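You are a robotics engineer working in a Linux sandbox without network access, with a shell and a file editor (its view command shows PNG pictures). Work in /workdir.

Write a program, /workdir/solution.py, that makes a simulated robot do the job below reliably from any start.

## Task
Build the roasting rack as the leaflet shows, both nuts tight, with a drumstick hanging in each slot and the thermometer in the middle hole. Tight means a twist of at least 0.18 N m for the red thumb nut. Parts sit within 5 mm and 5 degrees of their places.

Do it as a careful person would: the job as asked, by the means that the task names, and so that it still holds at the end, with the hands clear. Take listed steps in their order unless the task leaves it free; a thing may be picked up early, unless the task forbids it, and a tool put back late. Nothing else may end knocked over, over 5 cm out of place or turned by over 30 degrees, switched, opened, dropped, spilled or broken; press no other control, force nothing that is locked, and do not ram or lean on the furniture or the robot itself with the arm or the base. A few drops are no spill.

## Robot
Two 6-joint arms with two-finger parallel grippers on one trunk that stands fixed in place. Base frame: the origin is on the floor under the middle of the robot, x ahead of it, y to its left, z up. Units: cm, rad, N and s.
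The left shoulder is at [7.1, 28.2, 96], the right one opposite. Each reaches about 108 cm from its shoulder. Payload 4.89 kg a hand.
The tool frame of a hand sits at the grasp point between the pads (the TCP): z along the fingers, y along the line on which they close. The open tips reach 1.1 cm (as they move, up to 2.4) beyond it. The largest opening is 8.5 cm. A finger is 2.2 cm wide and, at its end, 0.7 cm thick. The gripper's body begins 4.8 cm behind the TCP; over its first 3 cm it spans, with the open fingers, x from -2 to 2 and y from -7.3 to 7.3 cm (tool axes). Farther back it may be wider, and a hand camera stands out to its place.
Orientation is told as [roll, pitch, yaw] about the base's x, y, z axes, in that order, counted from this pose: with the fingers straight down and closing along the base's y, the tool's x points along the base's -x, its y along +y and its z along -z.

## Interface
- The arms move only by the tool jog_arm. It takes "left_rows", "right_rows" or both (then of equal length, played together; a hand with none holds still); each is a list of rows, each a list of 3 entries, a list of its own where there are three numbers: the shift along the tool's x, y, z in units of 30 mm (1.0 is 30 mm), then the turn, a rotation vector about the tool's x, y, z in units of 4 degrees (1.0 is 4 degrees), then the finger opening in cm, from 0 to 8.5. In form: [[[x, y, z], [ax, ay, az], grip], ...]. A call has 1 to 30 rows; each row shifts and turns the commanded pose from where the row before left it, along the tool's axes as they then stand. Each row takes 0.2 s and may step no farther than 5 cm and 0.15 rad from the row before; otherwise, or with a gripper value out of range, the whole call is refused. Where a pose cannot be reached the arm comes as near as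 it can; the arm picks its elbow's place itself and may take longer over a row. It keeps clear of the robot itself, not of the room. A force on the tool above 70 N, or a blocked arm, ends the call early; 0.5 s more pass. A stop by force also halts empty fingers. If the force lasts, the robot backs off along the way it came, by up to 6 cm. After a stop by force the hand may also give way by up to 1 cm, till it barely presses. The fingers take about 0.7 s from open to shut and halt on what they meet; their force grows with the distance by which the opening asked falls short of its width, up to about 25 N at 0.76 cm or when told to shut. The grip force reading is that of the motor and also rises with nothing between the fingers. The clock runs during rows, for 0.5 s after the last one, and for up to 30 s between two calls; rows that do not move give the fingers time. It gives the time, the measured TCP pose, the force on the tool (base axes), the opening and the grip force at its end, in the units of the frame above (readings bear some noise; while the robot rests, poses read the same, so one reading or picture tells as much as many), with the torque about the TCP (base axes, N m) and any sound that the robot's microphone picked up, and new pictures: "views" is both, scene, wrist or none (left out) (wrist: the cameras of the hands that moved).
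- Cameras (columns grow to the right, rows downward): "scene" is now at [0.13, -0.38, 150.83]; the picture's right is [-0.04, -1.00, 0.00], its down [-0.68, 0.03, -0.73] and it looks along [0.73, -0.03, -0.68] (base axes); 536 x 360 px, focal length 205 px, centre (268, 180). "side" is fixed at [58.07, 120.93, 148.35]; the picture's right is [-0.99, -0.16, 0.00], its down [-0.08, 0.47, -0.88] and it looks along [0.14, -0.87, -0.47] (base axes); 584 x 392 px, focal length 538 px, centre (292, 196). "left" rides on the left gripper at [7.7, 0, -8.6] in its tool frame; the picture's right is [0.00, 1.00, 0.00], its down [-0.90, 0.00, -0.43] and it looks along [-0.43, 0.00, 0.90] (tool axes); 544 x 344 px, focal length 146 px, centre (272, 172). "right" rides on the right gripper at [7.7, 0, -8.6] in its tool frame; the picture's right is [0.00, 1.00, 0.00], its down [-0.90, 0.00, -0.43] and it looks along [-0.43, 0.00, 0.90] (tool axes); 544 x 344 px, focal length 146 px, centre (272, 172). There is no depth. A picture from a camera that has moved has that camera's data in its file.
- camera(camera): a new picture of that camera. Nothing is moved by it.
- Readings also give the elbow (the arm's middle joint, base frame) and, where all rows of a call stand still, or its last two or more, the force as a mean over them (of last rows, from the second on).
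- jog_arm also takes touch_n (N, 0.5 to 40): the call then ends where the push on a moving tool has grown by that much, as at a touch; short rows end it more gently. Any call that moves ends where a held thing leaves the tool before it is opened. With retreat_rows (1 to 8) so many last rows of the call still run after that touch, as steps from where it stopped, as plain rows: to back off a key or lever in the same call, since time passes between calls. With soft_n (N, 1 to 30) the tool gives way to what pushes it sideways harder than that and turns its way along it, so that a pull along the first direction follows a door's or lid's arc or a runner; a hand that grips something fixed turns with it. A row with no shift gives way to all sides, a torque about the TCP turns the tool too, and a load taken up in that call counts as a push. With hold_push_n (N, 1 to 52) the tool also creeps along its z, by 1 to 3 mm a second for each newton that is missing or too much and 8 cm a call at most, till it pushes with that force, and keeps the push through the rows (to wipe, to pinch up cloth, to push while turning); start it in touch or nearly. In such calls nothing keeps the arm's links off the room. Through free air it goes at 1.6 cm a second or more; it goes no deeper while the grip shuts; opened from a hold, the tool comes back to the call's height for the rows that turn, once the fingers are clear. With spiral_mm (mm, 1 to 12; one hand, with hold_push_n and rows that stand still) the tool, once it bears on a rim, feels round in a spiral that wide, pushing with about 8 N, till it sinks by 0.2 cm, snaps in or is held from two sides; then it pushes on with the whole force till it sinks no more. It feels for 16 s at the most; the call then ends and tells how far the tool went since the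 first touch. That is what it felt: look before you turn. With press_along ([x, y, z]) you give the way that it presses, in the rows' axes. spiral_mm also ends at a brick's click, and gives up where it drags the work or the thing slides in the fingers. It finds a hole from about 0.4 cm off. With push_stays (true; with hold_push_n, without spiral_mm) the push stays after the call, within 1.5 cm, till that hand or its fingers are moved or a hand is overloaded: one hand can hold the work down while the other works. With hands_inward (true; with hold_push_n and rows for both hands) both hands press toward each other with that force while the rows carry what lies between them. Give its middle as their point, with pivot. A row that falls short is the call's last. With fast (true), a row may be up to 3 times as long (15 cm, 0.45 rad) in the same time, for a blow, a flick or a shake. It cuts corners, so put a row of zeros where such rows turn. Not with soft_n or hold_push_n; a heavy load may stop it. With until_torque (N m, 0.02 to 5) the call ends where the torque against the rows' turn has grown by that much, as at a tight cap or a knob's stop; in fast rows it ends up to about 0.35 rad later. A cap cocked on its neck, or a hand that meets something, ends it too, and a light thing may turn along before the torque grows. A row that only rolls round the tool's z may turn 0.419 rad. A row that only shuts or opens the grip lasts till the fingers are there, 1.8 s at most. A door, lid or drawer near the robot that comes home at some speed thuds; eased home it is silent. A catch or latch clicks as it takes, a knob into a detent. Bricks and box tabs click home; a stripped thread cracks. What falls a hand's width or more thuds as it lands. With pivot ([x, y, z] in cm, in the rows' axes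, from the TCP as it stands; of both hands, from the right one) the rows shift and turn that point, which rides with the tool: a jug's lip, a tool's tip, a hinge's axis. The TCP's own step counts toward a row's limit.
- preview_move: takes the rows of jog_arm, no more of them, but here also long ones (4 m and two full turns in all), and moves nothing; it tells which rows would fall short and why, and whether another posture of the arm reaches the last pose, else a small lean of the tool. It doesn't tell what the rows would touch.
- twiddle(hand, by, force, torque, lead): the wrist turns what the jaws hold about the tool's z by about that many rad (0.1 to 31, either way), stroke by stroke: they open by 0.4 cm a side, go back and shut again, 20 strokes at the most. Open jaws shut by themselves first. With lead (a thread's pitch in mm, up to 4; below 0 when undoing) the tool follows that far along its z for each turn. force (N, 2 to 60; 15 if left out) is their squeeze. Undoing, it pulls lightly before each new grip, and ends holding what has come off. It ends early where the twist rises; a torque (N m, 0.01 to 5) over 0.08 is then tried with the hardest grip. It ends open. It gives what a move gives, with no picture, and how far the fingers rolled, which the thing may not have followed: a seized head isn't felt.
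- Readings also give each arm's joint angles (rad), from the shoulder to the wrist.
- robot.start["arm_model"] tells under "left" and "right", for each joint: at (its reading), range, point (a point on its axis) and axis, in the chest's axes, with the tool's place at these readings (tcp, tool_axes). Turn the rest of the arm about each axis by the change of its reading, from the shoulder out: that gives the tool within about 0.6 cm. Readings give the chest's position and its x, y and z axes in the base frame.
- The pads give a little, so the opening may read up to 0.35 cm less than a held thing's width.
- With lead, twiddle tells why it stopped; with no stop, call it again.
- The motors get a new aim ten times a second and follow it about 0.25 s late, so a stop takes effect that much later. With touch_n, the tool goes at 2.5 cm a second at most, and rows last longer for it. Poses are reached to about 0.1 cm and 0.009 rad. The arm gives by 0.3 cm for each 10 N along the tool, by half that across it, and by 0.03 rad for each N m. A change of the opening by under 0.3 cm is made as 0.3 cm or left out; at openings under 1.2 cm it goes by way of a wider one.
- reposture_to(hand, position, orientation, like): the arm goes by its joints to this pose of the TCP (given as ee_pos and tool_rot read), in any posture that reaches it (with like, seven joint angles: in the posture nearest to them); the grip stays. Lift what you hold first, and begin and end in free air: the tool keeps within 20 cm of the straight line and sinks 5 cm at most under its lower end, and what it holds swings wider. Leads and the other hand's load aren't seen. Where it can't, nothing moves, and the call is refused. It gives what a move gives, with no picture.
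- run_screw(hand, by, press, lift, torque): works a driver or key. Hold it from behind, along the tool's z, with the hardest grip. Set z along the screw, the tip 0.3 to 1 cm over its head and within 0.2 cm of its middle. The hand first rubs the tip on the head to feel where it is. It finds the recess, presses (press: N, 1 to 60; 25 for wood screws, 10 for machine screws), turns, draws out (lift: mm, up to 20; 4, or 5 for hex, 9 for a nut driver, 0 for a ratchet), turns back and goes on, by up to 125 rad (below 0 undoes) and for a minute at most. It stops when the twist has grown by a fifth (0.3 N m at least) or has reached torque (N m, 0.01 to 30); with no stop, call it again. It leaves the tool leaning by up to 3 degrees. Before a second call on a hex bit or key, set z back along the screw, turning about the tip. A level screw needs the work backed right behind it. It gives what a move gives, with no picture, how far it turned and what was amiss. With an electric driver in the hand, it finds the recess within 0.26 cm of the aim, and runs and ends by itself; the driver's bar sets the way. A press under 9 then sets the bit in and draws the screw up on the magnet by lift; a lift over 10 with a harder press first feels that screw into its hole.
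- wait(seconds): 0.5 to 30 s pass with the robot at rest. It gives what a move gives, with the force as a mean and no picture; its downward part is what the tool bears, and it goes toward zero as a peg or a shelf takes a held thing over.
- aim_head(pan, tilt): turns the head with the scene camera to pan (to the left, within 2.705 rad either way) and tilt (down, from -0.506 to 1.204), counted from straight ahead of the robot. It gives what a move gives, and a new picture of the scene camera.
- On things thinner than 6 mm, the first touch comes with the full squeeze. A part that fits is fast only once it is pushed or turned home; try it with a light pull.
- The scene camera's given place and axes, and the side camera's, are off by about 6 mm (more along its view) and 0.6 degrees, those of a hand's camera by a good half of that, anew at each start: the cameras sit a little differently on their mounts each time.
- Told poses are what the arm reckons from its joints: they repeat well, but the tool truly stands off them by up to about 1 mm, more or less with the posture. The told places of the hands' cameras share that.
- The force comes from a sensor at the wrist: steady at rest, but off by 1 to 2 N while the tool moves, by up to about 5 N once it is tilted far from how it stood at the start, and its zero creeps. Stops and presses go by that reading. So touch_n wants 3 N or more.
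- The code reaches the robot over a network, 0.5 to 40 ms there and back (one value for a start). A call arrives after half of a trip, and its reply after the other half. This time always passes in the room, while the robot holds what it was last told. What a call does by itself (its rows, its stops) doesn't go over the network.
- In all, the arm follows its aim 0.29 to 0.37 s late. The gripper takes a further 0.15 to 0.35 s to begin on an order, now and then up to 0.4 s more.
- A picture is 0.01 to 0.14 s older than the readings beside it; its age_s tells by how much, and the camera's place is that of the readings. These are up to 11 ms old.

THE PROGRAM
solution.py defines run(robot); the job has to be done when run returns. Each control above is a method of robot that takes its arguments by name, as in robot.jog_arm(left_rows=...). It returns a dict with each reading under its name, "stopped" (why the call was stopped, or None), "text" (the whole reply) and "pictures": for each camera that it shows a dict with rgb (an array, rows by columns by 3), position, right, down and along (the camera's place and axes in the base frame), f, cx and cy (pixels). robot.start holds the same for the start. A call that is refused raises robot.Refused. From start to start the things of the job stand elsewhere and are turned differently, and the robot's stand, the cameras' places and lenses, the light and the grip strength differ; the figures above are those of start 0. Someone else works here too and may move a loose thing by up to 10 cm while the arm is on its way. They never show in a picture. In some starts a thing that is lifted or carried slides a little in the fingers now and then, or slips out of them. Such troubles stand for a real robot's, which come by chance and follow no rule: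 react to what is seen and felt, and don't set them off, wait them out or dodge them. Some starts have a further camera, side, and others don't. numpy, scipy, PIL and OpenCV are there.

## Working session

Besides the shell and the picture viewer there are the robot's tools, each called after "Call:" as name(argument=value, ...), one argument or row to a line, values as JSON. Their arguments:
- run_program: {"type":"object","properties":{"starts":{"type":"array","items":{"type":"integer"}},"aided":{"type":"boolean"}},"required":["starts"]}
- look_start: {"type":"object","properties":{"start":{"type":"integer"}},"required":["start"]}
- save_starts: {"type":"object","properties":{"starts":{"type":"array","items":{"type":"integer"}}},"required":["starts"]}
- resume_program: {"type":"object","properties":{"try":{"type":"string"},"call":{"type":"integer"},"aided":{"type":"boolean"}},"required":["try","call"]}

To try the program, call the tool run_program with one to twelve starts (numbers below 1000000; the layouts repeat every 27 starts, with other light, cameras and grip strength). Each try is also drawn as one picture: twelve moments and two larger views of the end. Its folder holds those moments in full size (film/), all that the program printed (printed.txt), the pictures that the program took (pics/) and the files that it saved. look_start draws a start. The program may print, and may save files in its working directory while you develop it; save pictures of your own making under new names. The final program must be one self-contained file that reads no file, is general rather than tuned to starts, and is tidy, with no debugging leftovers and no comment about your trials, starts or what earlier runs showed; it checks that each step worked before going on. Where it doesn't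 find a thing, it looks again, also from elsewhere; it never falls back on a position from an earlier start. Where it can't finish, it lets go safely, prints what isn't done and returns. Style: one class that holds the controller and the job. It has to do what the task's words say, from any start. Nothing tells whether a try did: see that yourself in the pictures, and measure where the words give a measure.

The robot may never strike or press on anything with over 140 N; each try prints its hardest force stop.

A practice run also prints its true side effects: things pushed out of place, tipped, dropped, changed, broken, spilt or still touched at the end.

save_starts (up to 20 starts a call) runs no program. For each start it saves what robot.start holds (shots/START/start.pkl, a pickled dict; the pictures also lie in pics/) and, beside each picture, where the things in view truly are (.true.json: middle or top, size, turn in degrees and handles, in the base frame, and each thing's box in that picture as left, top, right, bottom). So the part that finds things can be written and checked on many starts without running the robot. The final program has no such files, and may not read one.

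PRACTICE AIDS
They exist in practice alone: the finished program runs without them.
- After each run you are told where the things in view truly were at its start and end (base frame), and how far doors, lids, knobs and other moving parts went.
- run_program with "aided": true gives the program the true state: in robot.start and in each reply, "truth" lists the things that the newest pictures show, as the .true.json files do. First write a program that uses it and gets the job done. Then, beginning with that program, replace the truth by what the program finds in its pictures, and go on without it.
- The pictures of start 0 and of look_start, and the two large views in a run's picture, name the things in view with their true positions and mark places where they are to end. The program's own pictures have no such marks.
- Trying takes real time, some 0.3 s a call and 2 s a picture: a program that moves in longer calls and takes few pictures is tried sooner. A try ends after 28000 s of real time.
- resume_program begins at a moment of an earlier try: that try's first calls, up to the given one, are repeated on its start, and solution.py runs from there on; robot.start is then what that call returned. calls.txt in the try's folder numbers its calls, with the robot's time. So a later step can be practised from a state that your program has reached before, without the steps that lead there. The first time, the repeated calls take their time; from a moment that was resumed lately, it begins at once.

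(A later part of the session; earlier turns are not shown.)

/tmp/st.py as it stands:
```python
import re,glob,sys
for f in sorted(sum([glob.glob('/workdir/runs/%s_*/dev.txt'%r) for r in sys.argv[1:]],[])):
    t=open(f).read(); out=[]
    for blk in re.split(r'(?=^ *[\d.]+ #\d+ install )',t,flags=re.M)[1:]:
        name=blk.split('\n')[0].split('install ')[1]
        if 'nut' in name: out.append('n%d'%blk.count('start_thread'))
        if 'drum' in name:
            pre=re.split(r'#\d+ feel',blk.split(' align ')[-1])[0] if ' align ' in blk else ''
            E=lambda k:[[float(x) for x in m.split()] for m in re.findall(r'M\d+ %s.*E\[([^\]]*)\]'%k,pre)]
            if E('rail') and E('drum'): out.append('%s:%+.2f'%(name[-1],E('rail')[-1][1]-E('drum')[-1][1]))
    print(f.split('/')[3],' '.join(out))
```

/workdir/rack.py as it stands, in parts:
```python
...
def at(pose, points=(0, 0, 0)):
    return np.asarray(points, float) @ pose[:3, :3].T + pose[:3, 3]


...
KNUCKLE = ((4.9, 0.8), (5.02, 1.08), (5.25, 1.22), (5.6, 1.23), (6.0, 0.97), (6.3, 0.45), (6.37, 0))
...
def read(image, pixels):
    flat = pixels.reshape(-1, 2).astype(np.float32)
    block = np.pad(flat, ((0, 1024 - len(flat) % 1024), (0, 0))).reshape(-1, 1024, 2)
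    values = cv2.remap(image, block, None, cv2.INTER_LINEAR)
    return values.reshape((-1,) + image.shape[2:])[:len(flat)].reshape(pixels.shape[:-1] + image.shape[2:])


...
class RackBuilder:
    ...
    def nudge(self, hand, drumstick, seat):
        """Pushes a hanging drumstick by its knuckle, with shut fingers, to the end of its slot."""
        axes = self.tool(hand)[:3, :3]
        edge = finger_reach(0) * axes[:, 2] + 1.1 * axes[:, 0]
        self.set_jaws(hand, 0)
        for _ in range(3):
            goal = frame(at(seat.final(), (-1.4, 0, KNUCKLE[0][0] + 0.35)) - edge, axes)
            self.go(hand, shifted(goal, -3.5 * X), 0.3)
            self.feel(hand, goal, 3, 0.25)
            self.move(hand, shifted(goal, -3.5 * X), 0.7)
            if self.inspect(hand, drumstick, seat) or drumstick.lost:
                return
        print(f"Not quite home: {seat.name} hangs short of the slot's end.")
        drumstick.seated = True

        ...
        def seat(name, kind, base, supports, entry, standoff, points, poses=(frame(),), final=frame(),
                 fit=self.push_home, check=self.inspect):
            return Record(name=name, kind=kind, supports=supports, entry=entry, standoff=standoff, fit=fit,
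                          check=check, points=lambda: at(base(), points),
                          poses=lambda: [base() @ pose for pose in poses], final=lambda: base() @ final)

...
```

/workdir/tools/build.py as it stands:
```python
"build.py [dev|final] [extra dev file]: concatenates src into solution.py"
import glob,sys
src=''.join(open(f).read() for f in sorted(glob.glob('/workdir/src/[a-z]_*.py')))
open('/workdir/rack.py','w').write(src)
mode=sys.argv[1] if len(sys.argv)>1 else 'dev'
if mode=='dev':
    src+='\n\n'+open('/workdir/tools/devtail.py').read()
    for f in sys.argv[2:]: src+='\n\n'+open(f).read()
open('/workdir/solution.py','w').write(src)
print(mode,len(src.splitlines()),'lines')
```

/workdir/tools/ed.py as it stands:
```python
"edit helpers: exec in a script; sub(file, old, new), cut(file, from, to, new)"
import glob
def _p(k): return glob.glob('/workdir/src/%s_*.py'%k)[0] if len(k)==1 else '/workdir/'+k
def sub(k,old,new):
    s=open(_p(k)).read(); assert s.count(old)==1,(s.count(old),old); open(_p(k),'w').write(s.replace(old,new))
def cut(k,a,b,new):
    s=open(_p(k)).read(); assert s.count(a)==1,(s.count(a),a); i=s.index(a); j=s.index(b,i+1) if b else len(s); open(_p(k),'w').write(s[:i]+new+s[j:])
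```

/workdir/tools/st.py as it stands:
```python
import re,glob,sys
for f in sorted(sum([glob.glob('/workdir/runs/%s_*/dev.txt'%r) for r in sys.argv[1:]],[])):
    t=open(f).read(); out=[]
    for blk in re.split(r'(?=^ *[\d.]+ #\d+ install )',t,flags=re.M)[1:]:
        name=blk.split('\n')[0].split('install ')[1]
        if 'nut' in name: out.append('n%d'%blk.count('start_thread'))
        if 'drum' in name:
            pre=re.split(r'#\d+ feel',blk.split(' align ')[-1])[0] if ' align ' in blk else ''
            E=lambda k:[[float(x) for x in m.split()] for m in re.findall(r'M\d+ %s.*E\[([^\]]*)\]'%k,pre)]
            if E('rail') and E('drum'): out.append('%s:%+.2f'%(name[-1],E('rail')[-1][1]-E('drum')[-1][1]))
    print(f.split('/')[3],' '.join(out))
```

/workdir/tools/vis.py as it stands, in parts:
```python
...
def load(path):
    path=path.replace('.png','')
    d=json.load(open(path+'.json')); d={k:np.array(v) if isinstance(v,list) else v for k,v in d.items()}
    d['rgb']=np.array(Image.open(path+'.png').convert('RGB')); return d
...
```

Call:
run_program(
  starts=[305,306,307,308,309,310,311,312],
  aided=true,
)

```text
start 305: the program ran to its end; ended at 1326 s after 641 calls; force stops 0; side effects: none; picture: runs/046_start305/film.png
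truly, at the start (base frame, cm): rack post middle [75.5, 34.5, 84.6], turned -90.0 degrees; rack post middle [75.5, 27.5, 84.6], turned -90.0 degrees; slotted rail middle [102.1, -4.0, 77.0], turned -90.0 degrees; spiced drumstick middle [92.0, 36.0, 77.9], turned -90.0 degrees; spiced drumstick middle [92.0, 29.4, 77.9], turned -90.0 degrees; spiced drumstick middle [92.0, 22.8, 77.9], turned -90.0 degrees; spiced drumstick middle [92.0, -30.8, 77.9], turned -90.0 degrees; spiced drumstick middle [92.0, -37.4, 77.9], turned -90.0 degrees; spiced drumstick middle [92.0, -44.0, 77.9], turned -90.0 degrees; oven thermometer middle [75.5, -42.5, 80.1], turned -90.0 degrees; red thumb nut middle [77.4, -10.8, 76.2], turned -85.0 degrees; red thumb nut middle [72.8, -14.0, 76.2], turned -82.0 degrees; right grocery cupboard drawer middle [23.8, 78.7, 78.3], slid to 0.0 (shut 0.0, open 36.0)
truly, at the end (base frame, cm): rack post middle [89.0, 14.8, 84.6], turned -90.0 degrees; rack post middle [89.2, -22.5, 84.6], turned -90.0 degrees; slotted rail middle [88.9, -3.8, 92.5], turned -90.0 degrees; spiced drumstick middle [87.9, -0.9, 87.8], turned -92.0 degrees; spiced drumstick middle [87.8, 4.8, 87.8], turned -68.0 degrees; spiced drumstick middle [87.9, 10.5, 87.8], turned -68.0 degrees; spiced drumstick middle [87.9, -18.0, 87.8], turned -80.0 degrees; spiced drumstick middle [87.9, -12.2, 87.8], turned -81.0 degrees; spiced drumstick middle [87.8, -6.7, 87.8], turned -62.0 degrees; oven thermometer middle [90.8, -3.7, 90.0], turned -89.0 degrees; red thumb nut middle [88.9, 14.8, 93.5], turned -112.0 degrees; red thumb nut middle [89.1, -22.5, 93.5], turned -92.0 degrees
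truly, parts that move: right grocery cupboard drawer slides from 0 (shut) to 360 (open) mm: 0 at the start, 0 to 0 on the way, 0 at the end
The rack is built.
real 1788 s, robot 1326 s, views 136

start 306: the program ran to its end; ended at 1518 s after 718 calls; force stops 0; side effects: none; picture: runs/046_start306/film.png
truly, at the start (base frame, cm): rack post middle [70.5, 44.5, 84.6], turned -90.0 degrees; rack post middle [70.5, 37.5, 84.6], turned -90.0 degrees; slotted rail middle [97.0, 6.0, 77.0], turned -90.0 degrees; spiced drumstick middle [87.0, 46.0, 77.9], turned -90.0 degrees; spiced drumstick middle [87.0, 39.4, 77.9], turned -90.0 degrees; spiced drumstick middle [87.0, 32.8, 77.9], turned -90.0 degrees; spiced drumstick middle [87.0, -20.8, 77.9], turned -90.0 degrees; spiced drumstick middle [87.0, -27.4, 77.9], turned -90.0 degrees; spiced drumstick middle [87.0, -34.0, 77.9], turned -90.0 degrees; oven thermometer middle [70.5, -32.5, 80.1], turned -90.0 degrees; red thumb nut middle [69.0, -5.5, 76.2], turned -76.0 degrees; red thumb nut middle [100.6, -22.6, 76.2], turned 48.0 degrees; ribbed meat tray middle [87.0, 39.4, 76.3], turned -90.0 degrees
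truly, at the end (base frame, cm): rack post middle [83.9, 24.8, 84.6], turned -91.0 degrees; rack post middle [83.8, -12.3, 84.6], turned -91.0 degrees; slotted rail middle [83.7, 6.2, 92.5], turned -90.0 degrees; spiced drumstick middle [82.8, 9.0, 87.8], turned -100.0 degrees; spiced drumstick middle [82.6, 14.7, 87.8], turned -74.0 degrees; spiced drumstick middle [82.5, 20.3, 87.8], turned -69.0 degrees; spiced drumstick middle [82.5, -8.1, 87.8], turned -75.0 degrees; spiced drumstick middle [82.5, -2.4, 87.8], turned -75.0 degrees; spiced drumstick middle [82.7, 3.4, 87.8], turned -63.0 degrees; oven thermometer middle [85.4, 6.3, 90.0], turned -89.0 degrees; red thumb nut middle [83.7, -12.3, 93.5], turned -96.0 degrees; red thumb nut middle [83.9, 24.7, 93.5], turned 46.0 degrees
The rack is built.
real 2054 s, robot 1518 s, views 140

start 307: the program ran to its end; ended at 1358 s after 680 calls; force stops 0; side effects: none; picture: runs/046_start307/film.png
truly, at the start (base frame, cm): rack post middle [70.5, 34.5, 84.6], turned -90.0 degrees; rack post middle [70.5, 27.5, 84.6], turned -90.0 degrees; slotted rail middle [97.0, -4.0, 77.0], turned -90.0 degrees; spiced drumstick middle [87.0, 36.0, 77.9], turned -90.0 degrees; spiced drumstick middle [87.0, 29.4, 77.9], turned -90.0 degrees; spiced drumstick middle [87.0, 22.8, 77.9], turned -90.0 degrees; spiced drumstick middle [87.0, -30.8, 77.9], turned -90.0 degrees; spiced drumstick middle [87.0, -37.4, 77.9], turned -90.0 degrees; spiced drumstick middle [87.0, -44.0, 77.9], turned -90.0 degrees; oven thermometer middle [70.5, -42.5, 80.1], turned -90.0 degrees; red thumb nut middle [71.6, -17.9, 76.2], turned 178.0 degrees; red thumb nut middle [72.7, -47.3, 76.2], turned 89.0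 degrees; ribbed meat tray middle [87.0, -37.4, 76.3], turned -90.0 degrees; ribbed meat tray middle [87.0, 29.4, 76.3], turned -90.0 degrees; white prep board middle [83.0, -4.0, 78.4], turned -90.0 degrees; drip pan middle [84.5, -4.0, 77.2], turned -90.0 degrees
truly, at the end (base frame, cm): rack post middle [84.2, -22.4, 84.6], turned -91.0 degrees; rack post middle [84.3, 14.8, 84.6], turned -92.0 degrees; slotted rail middle [84.0, -3.9, 92.5], turned -90.0 degrees; spiced drumstick middle [82.9, -1.0, 87.8], turned -93.0 degrees; spiced drumstick middle [83.0, 4.7, 87.8], turned -75.0 degrees; spiced drumstick middle [82.9, 10.3, 87.8], turned -70.0 degrees; spiced drumstick middle [83.0, -18.1, 87.8], turned -78.0 degrees; spiced drumstick middle [83.0, -12.3, 87.8], turned -79.0 degrees; spiced drumstick middle [82.9, -6.7, 87.8], turned -63.0 degrees; oven thermometer middle [85.6, -4.1, 89.9], turned -91.0 degrees; red thumb nut middle [84.2, 14.8, 93.5], turned 148.0 degrees; red thumb nut middle [84.1, -22.4, 93.5], turned 62.0 degrees
The rack is built.
real 1845 s, robot 1358 s, views 146

start 308: the program ran to its end; ended at 1411 s after 686 calls; force stops 0; side effects: none; picture: runs/046_start308/film.png
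truly, at the start (base frame, cm): rack post middle [70.5, 34.5, 84.6], turned -90.0 degrees; rack post middle [70.5, 27.5, 84.6], turned -90.0 degrees; slotted rail middle [97.0, -4.0, 77.0], turned -90.0 degrees; spiced drumstick middle [87.0, 36.0, 77.9], turned -90.0 degrees; spiced drumstick middle [87.0, 29.4, 77.9], turned -90.0 degrees; spiced drumstick middle [87.0, 22.8, 77.9], turned -90.0 degrees; spiced drumstick middle [87.0, -30.8, 77.9], turned -90.0 degrees; spiced drumstick middle [87.0, -37.4, 77.9], turned -90.0 degrees; spiced drumstick middle [87.0, -44.0, 77.9], turned -90.0 degrees; oven thermometer middle [70.5, -42.5, 80.1], turned -90.0 degrees; red thumb nut middle [69.3, -1.2, 76.2], turned 55.0 degrees; red thumb nut middle [71.8, -16.1, 76.2], turned 15.0 degrees; ribbed meat tray middle [87.0, 29.4, 76.3], turned -90.0 degrees
truly, at the end (base frame, cm): rack post middle [84.0, -22.5, 84.6], turned -92.0 degrees; rack post middle [84.2, 14.6, 84.6], turned -91.0 degrees; slotted rail middle [83.9, -3.9, 92.5], turned -90.0 degrees; spiced drumstick middle [82.9, -1.0, 87.8], turned -98.0 degrees; spiced drumstick middle [82.9, 4.6, 87.8], turned -75.0 degrees; spiced drumstick middle [82.8, 10.3, 87.8], turned -69.0 degrees; spiced drumstick middle [82.9, -18.2, 87.8], turned -80.0 degrees; spiced drumstick middle [82.9, -12.5, 87.8], turned -80.0 degrees; spiced drumstick middle [82.8, -6.7, 87.8], turned -63.0 degrees; oven thermometer middle [85.5, -3.9, 90.0], turned -89.0 degrees; red thumb nut middle [84.1, 14.6, 93.5], turned -56.0 degrees; red thumb nut middle [84.0, -22.5, 93.5], turned -1.0 degrees
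The rack is built.
real 1977 s, robot 1411 s, views 136

start 309: the program ran to its end; ended at 1519 s after 736 calls; force stops 0; side effects: none; picture: runs/046_start309/film.png
truly, at the start (base frame, cm): rack post middle [70.5, 44.5, 84.6], turned -90.0 degrees; rack post middle [70.5, 37.5, 84.6], turned -90.0 degrees; slotted rail middle [97.0, 6.0, 77.0], turned -90.0 degrees; spiced drumstick middle [87.0, 46.0, 77.9], turned -90.0 degrees; spiced drumstick middle [87.0, 39.4, 77.9], turned -90.0 degrees; spiced drumstick middle [87.0, 32.8, 77.9], turned -90.0 degrees; spiced drumstick middle [87.0, -20.8, 77.9], turned -90.0 degrees; spiced drumstick middle [87.0, -27.4, 77.9], turned -90.0 degrees; spiced drumstick middle [87.0, -34.0, 77.9], turned -90.0 degrees; oven thermometer middle [70.5, -32.5, 80.1], turned -90.0 degrees; red thumb nut middle [68.5, 10.8, 76.2], turned -9.0 degrees; red thumb nut middle [65.4, -33.1, 76.2], turned 104.0 degrees; ribbed meat tray middle [87.0, -27.4, 76.3], turned -90.0 degrees
truly, at the end (base frame, cm): rack post middle [83.9, 24.6, 84.6], turned -90.0 degrees; rack post middle [84.1, -12.4, 84.6], turned -91.0 degrees; slotted rail middle [83.7, 6.1, 92.5], turned -90.0 degrees; spiced drumstick middle [82.5, 14.5, 87.8], turned -95.0 degrees; spiced drumstick middle [82.7, 8.9, 87.8], turned -79.0 degrees; spiced drumstick middle [82.4, 20.2, 87.8], turned -70.0 degrees; spiced drumstick middle [82.9, -8.1, 87.8], turned -77.0 degrees; spiced drumstick middle [82.8, 3.1, 87.8], turned -86.0 degrees; spiced drumstick middle [82.8, -2.5, 87.8], turned -51.0 degrees; oven thermometer middle [85.3, 6.0, 90.0], turned -83.0 degrees; red thumb nut middle [83.8, 24.6, 93.5], turned 19.0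 degrees; red thumb nut middle [84.0, -12.4, 93.5], turned 85.0 degrees
Trouble with the rail: the rail slipped out of the fingers.
Trouble with the left nut: the nut 2 slipped out of the fingers.
The rack is built.
real 2085 s, robot 1519 s, views 156

start 310: the program ran to its end; ended at 1324 s after 656 calls; force stops 0; side effects: none; picture: runs/046_start310/film.png
truly, at the start (base frame, cm): rack post middle [70.5, 39.5, 84.6], turned -90.0 degrees; rack post middle [70.5, 32.5, 84.6], turned -90.0 degrees; slotted rail middle [97.0, 1.0, 77.0], turned -90.0 degrees; spiced drumstick middle [87.0, 41.0, 77.9], turned -90.0 degrees; spiced drumstick middle [87.0, 34.4, 77.9], turned -90.0 degrees; spiced drumstick middle [87.0, 27.8, 77.9], turned -90.0 degrees; spiced drumstick middle [87.0, -25.8, 77.9], turned -90.0 degrees; spiced drumstick middle [87.0, -32.4, 77.9], turned -90.0 degrees; spiced drumstick middle [87.0, -39.0, 77.9], turned -90.0 degrees; oven thermometer middle [70.5, -37.5, 80.1], turned -90.0 degrees; red thumb nut middle [68.1, -3.4, 76.2], turned 159.0 degrees; red thumb nut middle [73.2, -16.7, 76.2], turned 161.0 degrees; ribbed meat tray middle [87.0, -32.4, 76.3], turned -90.0 degrees; ribbed meat tray middle [87.0, 34.4, 76.3], turned -90.0 degrees; white prep board middle [83.0, 1.0, 78.4], turned -90.0 degrees; drip pan middle [84.5, 1.0, 77.2], turned -90.0 degrees
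truly, at the end (base frame, cm): rack post middle [83.9, 19.8, 84.6], turned -91.0 degrees; rack post middle [84.2, -17.4, 84.6], turned -90.0 degrees; slotted rail middle [83.9, 1.2, 92.5], turned -89.0 degrees; spiced drumstick middle [82.9, 4.0, 87.8], turned -96.0 degrees; spiced drumstick middle [82.6, 9.8, 87.8], turned -72.0 degrees; spiced drumstick middle [82.6, 15.4, 87.8], turned -68.0 degrees; spiced drumstick middle [82.9, -13.1, 87.8], turned -75.0 degrees; spiced drumstick middle [83.0, -7.4, 87.8], turned -74.0 degrees; spiced drumstick middle [82.9, -1.5, 87.8], turned -63.0 degrees; oven thermometer middle [85.6, 1.4, 89.9], turned -89.0 degrees; red thumb nut middle [83.9, 19.8, 93.5], turned 138.0 degrees; red thumb nut middle [84.2, -17.4, 93.5], turned 149.0 degrees
The rack is built.
real 1806 s, robot 1324 s, views 140

start 311: the program ran to its end; ended at 1306 s after 635 calls; force stops 0; side effects: none; picture: runs/046_start311/film.png
truly, at the start (base frame, cm): rack post middle [75.5, 44.5, 84.6], turned -90.0 degrees; rack post middle [75.5, 37.5, 84.6], turned -90.0 degrees; slotted rail middle [102.0, 6.0, 77.0], turned -90.0 degrees; spiced drumstick middle [92.0, 46.0, 77.9], turned -90.0 degrees; spiced drumstick middle [92.0, 39.4, 77.9], turned -90.0 degrees; spiced drumstick middle [92.0, 32.8, 77.9], turned -90.0 degrees; spiced drumstick middle [92.0, -20.8, 77.9], turned -90.0 degrees; spiced drumstick middle [92.0, -27.4, 77.9], turned -90.0 degrees; spiced drumstick middle [92.0, -34.0, 77.9], turned -90.0 degrees; oven thermometer middle [75.5, -32.5, 80.1], turned -90.0 degrees; red thumb nut middle [71.0, -25.5, 76.2], turned -29.0 degrees; red thumb nut middle [70.4, 7.6, 76.2], turned -149.0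 degrees; ribbed meat tray middle [92.0, 39.4, 76.3], turned -90.0 degrees
truly, at the end (base frame, cm): rack post middle [89.0, 24.6, 84.6], turned -91.0 degrees; rack post middle [88.6, -12.5, 84.6], turned -91.0 degrees; slotted rail middle [88.4, 6.0, 92.5], turned -91.0 degrees; spiced drumstick middle [87.5, 8.8, 87.8], turned -92.0 degrees; spiced drumstick middle [87.6, 14.4, 87.8], turned -69.0 degrees; spiced drumstick middle [87.5, 20.1, 87.8], turned -69.0 degrees; spiced drumstick middle [87.2, -8.3, 87.8], turned -81.0 degrees; spiced drumstick middle [87.3, -2.6, 87.8], turned -82.0 degrees; spiced drumstick middle [87.3, 3.1, 87.8], turned -63.0 degrees; oven thermometer middle [90.1, 5.9, 90.0], turned -90.0 degrees; red thumb nut middle [88.4, -12.5, 93.5], turned -43.0 degrees; red thumb nut middle [88.9, 24.6, 93.5], turned -162.0 degrees
The rack is built.
real 1776 s, robot 1306 s, views 132

start 312: the program ran to its end; ended at 1385 s after 664 calls; force stops 0; side effects: none; picture: runs/046_start312/film.png
truly, at the start (base frame, cm): rack post middle [70.5, 44.5, 84.6], turned -90.0 degrees; rack post middle [70.5, 37.5, 84.6], turned -90.0 degrees; slotted rail middle [97.0, 6.0, 77.0], turned -90.0 degrees; spiced drumstick middle [87.0, 46.0, 77.9], turned -90.0 degrees; spiced drumstick middle [87.0, 39.4, 77.9], turned -90.0 degrees; spiced drumstick middle [87.0, 32.8, 77.9], turned -90.0 degrees; spiced drumstick middle [87.0, -20.8, 77.9], turned -90.0 degrees; spiced drumstick middle [87.0, -27.4, 77.9], turned -90.0 degrees; spiced drumstick middle [87.0, -34.0, 77.9], turned -90.0 degrees; oven thermometer middle [70.5, -32.5, 80.1], turned -90.0 degrees; red thumb nut middle [70.3, -2.2, 76.2],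 turned 144.0 degrees; red thumb nut middle [70.5, -9.1, 76.2], turned 31.0 degrees; ribbed meat tray middle [87.0, 39.4, 76.3], turned -90.0 degrees
truly, at the end (base frame, cm): rack post middle [84.2, 24.7, 84.6], turned -92.0 degrees; rack post middle [84.2, -12.5, 84.6], turned -90.0 degrees; slotted rail middle [84.1, 6.1, 92.5], turned -90.0 degrees; spiced drumstick middle [83.1, 14.6, 87.8], turned -98.0 degrees; spiced drumstick middle [83.1, 9.0, 87.8], turned -98.0 degrees; spiced drumstick middle [83.1, 20.3, 87.8], turned -68.0 degrees; spiced drumstick middle [83.1, -8.1, 87.8], turned -80.0 degrees; spiced drumstick middle [83.1, -2.4, 87.8], turned -75.0 degrees; spiced drumstick middle [83.0, 3.4, 87.8], turned -63.0 degrees; oven thermometer middle [85.8, 6.2, 89.9], turned -90.0 degrees; red thumb nut middle [84.2, 24.7, 93.5], turned 122.0 degrees; red thumb nut middle [84.1, -12.5, 93.5], turned 19.0 degrees
The rack is built.
real 1869 s, robot 1385 s, views 142
```

```bash
cd /workdir && python tools/st.py 046 && for f in runs/046_*/dev.txt; do echo -n "$(echo $f | cut -d/ -f2) aligns $(grep -c 'align .* the drumstick' $f) takes $(grep -c ' take .* drumstick' $f) heft "; grep -A1 " heft " $f | grep -v heft >/dev/null; python - "$f" <<'E'
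import re,sys
v=[float(x) for x in re.findall(r'-> (-?[\d.]+(?:e-?\d+)?)\s*$',open(sys.argv[1]).read(),flags=re.M)]
print([round(b-a,1) for a,b in zip(v[::2],v[1::2])])
E
done; python - <<'E'
import pickle,glob,numpy as np
for f in sorted(glob.glob('/workdir/runs/046*/log.pkl')):
    L=pickle.load(open(f,'rb')); P=[u for v in L['views'] for u in v['truth'] or [] if 'pan' in u['name']]
    R=[u for v in L['views'] for u in v['truth'] or [] if 'rail' in u['name']]
    print(f.split('/')[3],P[0]['centre'],'->',P[-1]['centre'],P[-1]['yaw'],'rail',R[-1]['centre'],np.round(np.subtract(R[-1]['centre'],P[-1]['centre']),1))
E
```

```text
046_start305 n1 n1 3:-0.03 2:+0.03 1:+0.03 4:+0.02 5:+0.04 6:+0.08
046_start306 n4 n1 3:-0.07 2:-0.06 1:-0.23 4:+0.06 5:+0.03 6:+0.02
046_start307 n1 n1 3:+0.04 2:+0.02 1:-0.01 4:+0.03 5:-0.03 6:+0.07
046_start308 n1 n3 3:-0.05 2:-0.08 1:-0.17 4:+0.06 5:+0.05 6:+0.09
046_start309 n1 n1 3:-0.05 2:-0.04 1:-0.05 4:+0.07 5:+0.03 6:+0.01
046_start310 n1 n1 3:+0.03 2:-0.08 1:-0.16 4:+0.15 5:+0.20 6:+0.19
046_start311 n1 n1 3:-0.05 2:-0.08 1:-0.11 4:+0.00 5:+0.00 6:+0.04
046_start312 n1 n1 3:-0.09 2:+0.01 1:-0.02 4:+0.04 5:+0.09 6:+0.01
046_start305 aligns 6 takes 6 heft [2.5, 4.7]
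046_start306 aligns 6 takes 6 heft [-0.3, -0.1, -0.2, 3.5, 3.8]
046_start307 aligns 6 takes 6 heft [2.0, 4.0]
046_start308 aligns 6 takes 6 heft [1.9, 0.2, 0.5, 3.1]
046_start309 aligns 6 takes 6 heft [2.1, 3.4]
046_start310 aligns 6 takes 6 heft [2.3, 4.2]
046_start311 aligns 6 takes 6 heft [2.8, 3.6]
046_start312 aligns 6 takes 6 heft [2.2, 3.5]
046_start305 [89.5, -4.0, 77.2] -> [89.4, -3.8, 77.2] -90.0 rail [88.9, -3.8, 92.5] [-0.5  0.  15.3]
046_start306 [84.5, 6.0, 77.2] -> [84.2, 6.3, 77.2] -90.0 rail [83.7, 6.2, 92.5] [-0.5 -0.1 15.3]
046_start307 [84.5, -4.0, 77.2] -> [84.5, -3.8, 77.2] -90.0 rail [84.0, -3.9, 92.5] [-0.5 -0.1 15.3]
046_start308 [84.5, -4.0, 77.2] -> [84.5, -3.9, 77.2] -90.0 rail [83.9, -3.9, 92.5] [-0.6  0.  15.3]
046_start309 [84.5, 6.0, 77.2] -> [84.4, 6.1, 77.2] -90.0 rail [83.7, 6.1, 92.5] [-0.7  0.  15.3]
046_start310 [84.5, 1.0, 77.2] -> [84.4, 1.2, 77.2] -90.0 rail [83.9, 1.2, 92.5] [-0.5  0.  15.3]
046_start311 [89.5, 6.0, 77.2] -> [89.2, 6.1, 77.2] -91.0 rail [88.4, 6.0, 92.5] [-0.8 -0.1 15.3]
046_start312 [84.5, 6.0, 77.2] -> [84.5, 6.1, 77.2] -90.0 rail [84.1, 6.1, 92.5] [-0.4  0.  15.3]
```

View /workdir/runs/046_start306/film.png

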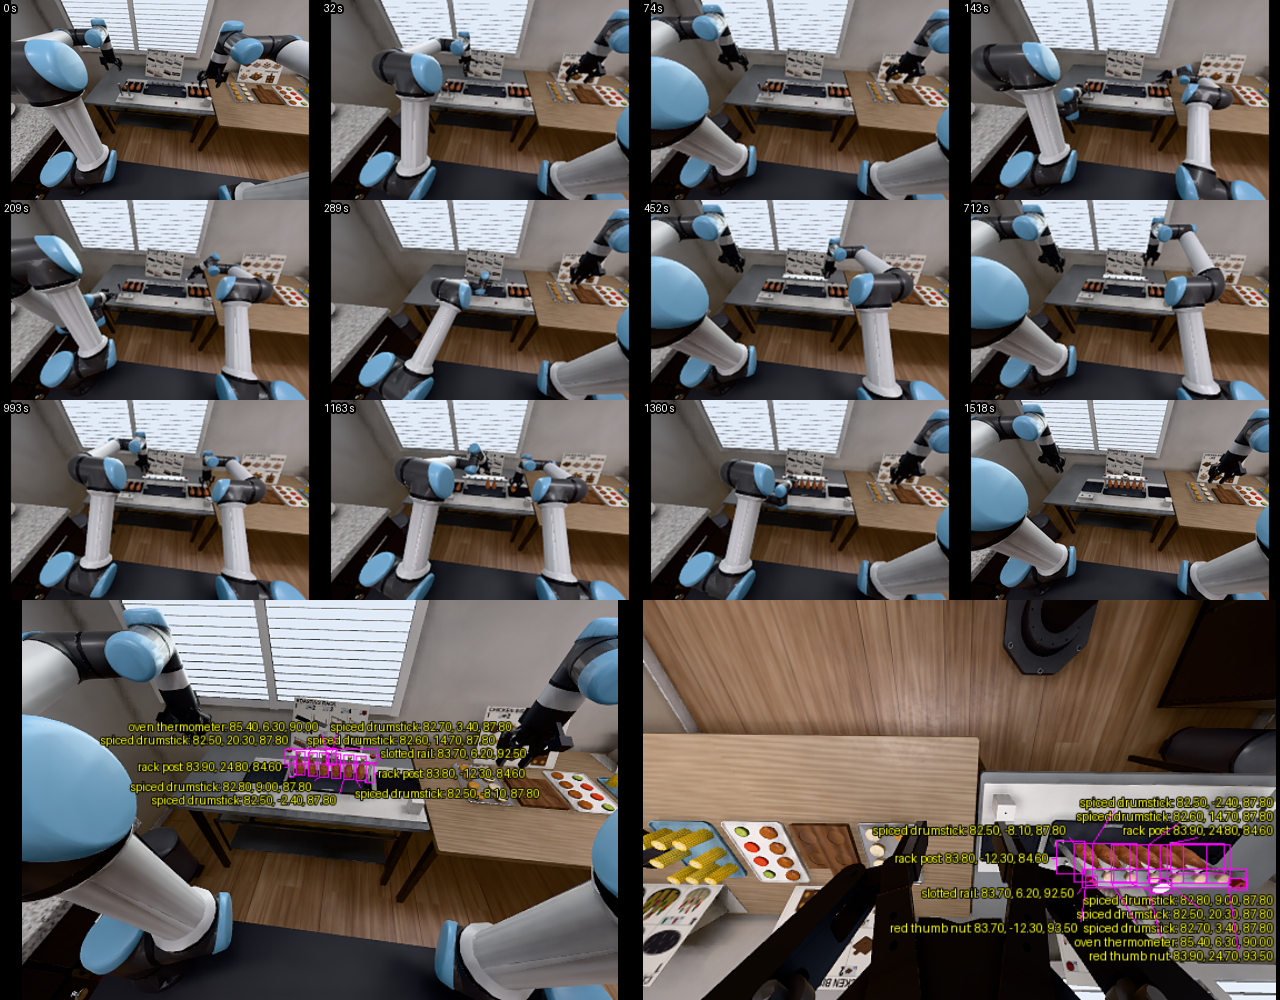

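```bash
cd /workdir && ls start0/pics shots | head -30; python - <<'E'
import json,glob
f=sorted(glob.glob('/workdir/shots/*/pics/*scene.true.json')+glob.glob('/workdir/shots/*/*scene.true.json'))[0]
d=json.load(open(f)); print(f); 
d=d if isinstance(d,list) else d.get('things',d)
for u in d[:3]: print(u)
print({k for u in d for k in u})
E
cat tools/shift.py | head -30
```

```text
shots:
0
1
10
11
12
13
14
15
16
17
18
19
2
20
21
22
23
24
25
26
3
4
5
6
7
8
9

start0/pics:
/workdir/shots/0/pics/000_scene.true.json
{'name': 'rack post', 'centre': [70.5, 39.5, 84.6], 'size': [1.4, 1.4, 17.6], 'yaw': -90.0, 'tilt': 0, 'foot_top_z': [75.8, 93.4], 'box': [170, 171, 182, 196]}
{'name': 'rack post', 'centre': [70.5, 32.5, 84.6], 'size': [1.4, 1.4, 17.6], 'yaw': -90.0, 'tilt': 0, 'foot_top_z': [75.8, 93.4], 'box': [186, 171, 197, 196]}
{'name': 'slotted rail', 'centre': [97.0, 1.0, 77.0], 'size': [40.4, 5.7, 0.5], 'yaw': -90.0, 'tilt': 0, 'foot_top_z': [76.8, 77.3], 'box': [224, 159, 293, 167]}
{'name', 'yaw', 'size', 'foot_top_z', 'box', 'centre', 'tilt'}
import pickle,sys,numpy as np
for run in sys.argv[1:]:
    L=pickle.load(open(f'runs/{run}/log.pkl','rb'))
    print(run, {k:v['call'] for k,v in L['snaps'].items()})
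    last=None
    for v in L['views']:
        for u in v['truth'] or []:
            if 'pan' in u['name']:
                c=(tuple(np.round(u['centre'],1)),u.get('turn'))
                if c!=last: print('  ',v['call'],round(v['time']),c); last=c
```

View /workdir/start0/pics/000_side.png

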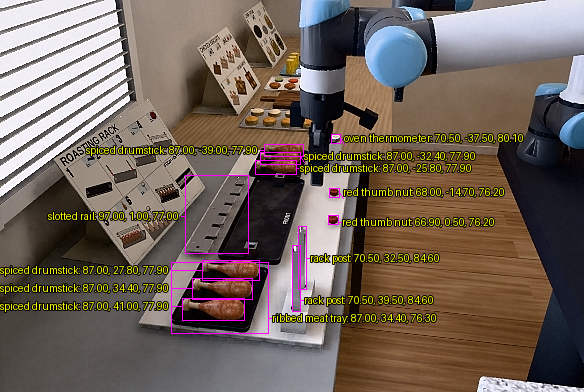

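```bash
cd /workdir && python - <<'E'
exec(open('tools/ed.py').read())
sub('f',"at(seat.final(), (-1.4, 0, KNUCKLE[0][0] + 0.35))","at(seat.final(), (-1.2, 0, KNUCKLE[0][0] + 0.35))")
E
cat > tools/ends.py <<'E'
"ends.py runs..: end offsets of drumsticks from the rail (x), and of the rail from the pan"
import pickle,glob,sys,numpy as np
np.set_printoptions(precision=2,suppress=True,linewidth=170)
for f in sorted(sum([glob.glob('/workdir/runs/%s_*/log.pkl'%r) for r in sys.argv[1:]],[])):
    L=pickle.load(open(f,'rb')); seen=[u for v in L['views'] for u in v['truth'] or []]
    last=lambda k,t:([np.array(u['centre']) for u in seen if k in u['name'] and t(u['centre'])] or [np.full(3,np.nan)])[-1]
    rail=last('rail',lambda c:1); pan=last('pan',lambda c:1)
    nl,nr=(last('nut',lambda c:c[2]>93 and c[2]<93.7 and s*(c[1]-rail[1])>0) for s in (1,-1)); k=(nl[0]-nr[0])/37.2
    d=np.array([last('drum',lambda c:87.5<c[2]<88 and abs(c[1]-rail[1]-y)<1)[0]-rail[0]-k*y for y in (-14.17,-8.5,-2.83,2.83,8.5,14.17)])
    print(f.split('/')[3],d,'rail-pan %.2f'%(rail[0]-pan[0]+.39),'worst from pan %.2f'%(d.min()+1.05+rail[0]-pan[0]+.39))
E
python tools/ends.py 042 046; python tools/build.py dev
```

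```text
042_start181 [-1.31 -1.19 -0.96 -0.94 -0.91 -0.89] rail-pan -0.11 worst from pan -0.37
042_start188 [-0.89 -1.03 -0.98 -1.02 -0.97 -0.91] rail-pan -0.31 worst from pan -0.29
042_start190 [-1.18 -1.05 -1.02 -0.98 -0.95 -1.02] rail-pan 0.09 worst from pan -0.04
042_start191 [-1.14 -0.82 -0.91 -0.89 -1.18 -1.06] rail-pan -0.11 worst from pan -0.24
042_start194 [-1.1 -1.1 -0.9 -1.1 -1.  -1. ] rail-pan -0.11 worst from pan -0.16
042_start202 [nan nan nan nan nan nan] rail-pan -0.11 worst from pan nan
042_start203 [-0.99 -1.03 -0.88 -0.92 -0.97 -0.91] rail-pan -0.31 worst from pan -0.29
042_start206 [-1.  -1.  -1.  -1.1 -1.1 -1.2] rail-pan -0.11 worst from pan -0.26
046_start305 [-1.08 -1.05 -1.12 -0.98 -1.05 -0.92] rail-pan -0.11 worst from pan -0.18
046_start306 [-1.12 -1.15 -0.98 -0.92 -1.15 -1.28] rail-pan -0.11 worst from pan -0.34
046_start307 [-0.96 -0.98 -1.09 -1.11 -1.02 -1.14] rail-pan -0.11 worst from pan -0.20
046_start308 [-0.96 -0.98 -1.09 -1.01 -1.02 -1.14] rail-pan -0.21 worst from pan -0.30
046_start309 [-0.88 -0.95 -0.92 -0.98 -1.15 -1.22] rail-pan -0.31 worst from pan -0.48
046_start310 [-1.11 -0.97 -1.02 -0.98 -1.23 -1.19] rail-pan -0.11 worst from pan -0.29
046_start311 [-1.01 -0.99 -1.06 -0.94 -0.91 -1.09] rail-pan -0.41 worst from pan -0.45
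046_start312 [-0.96 -0.98 -1.09 -1.01 -1.02 -1.04] rail-pan -0.01 worst from pan -0.05
dev 1774 lines
```

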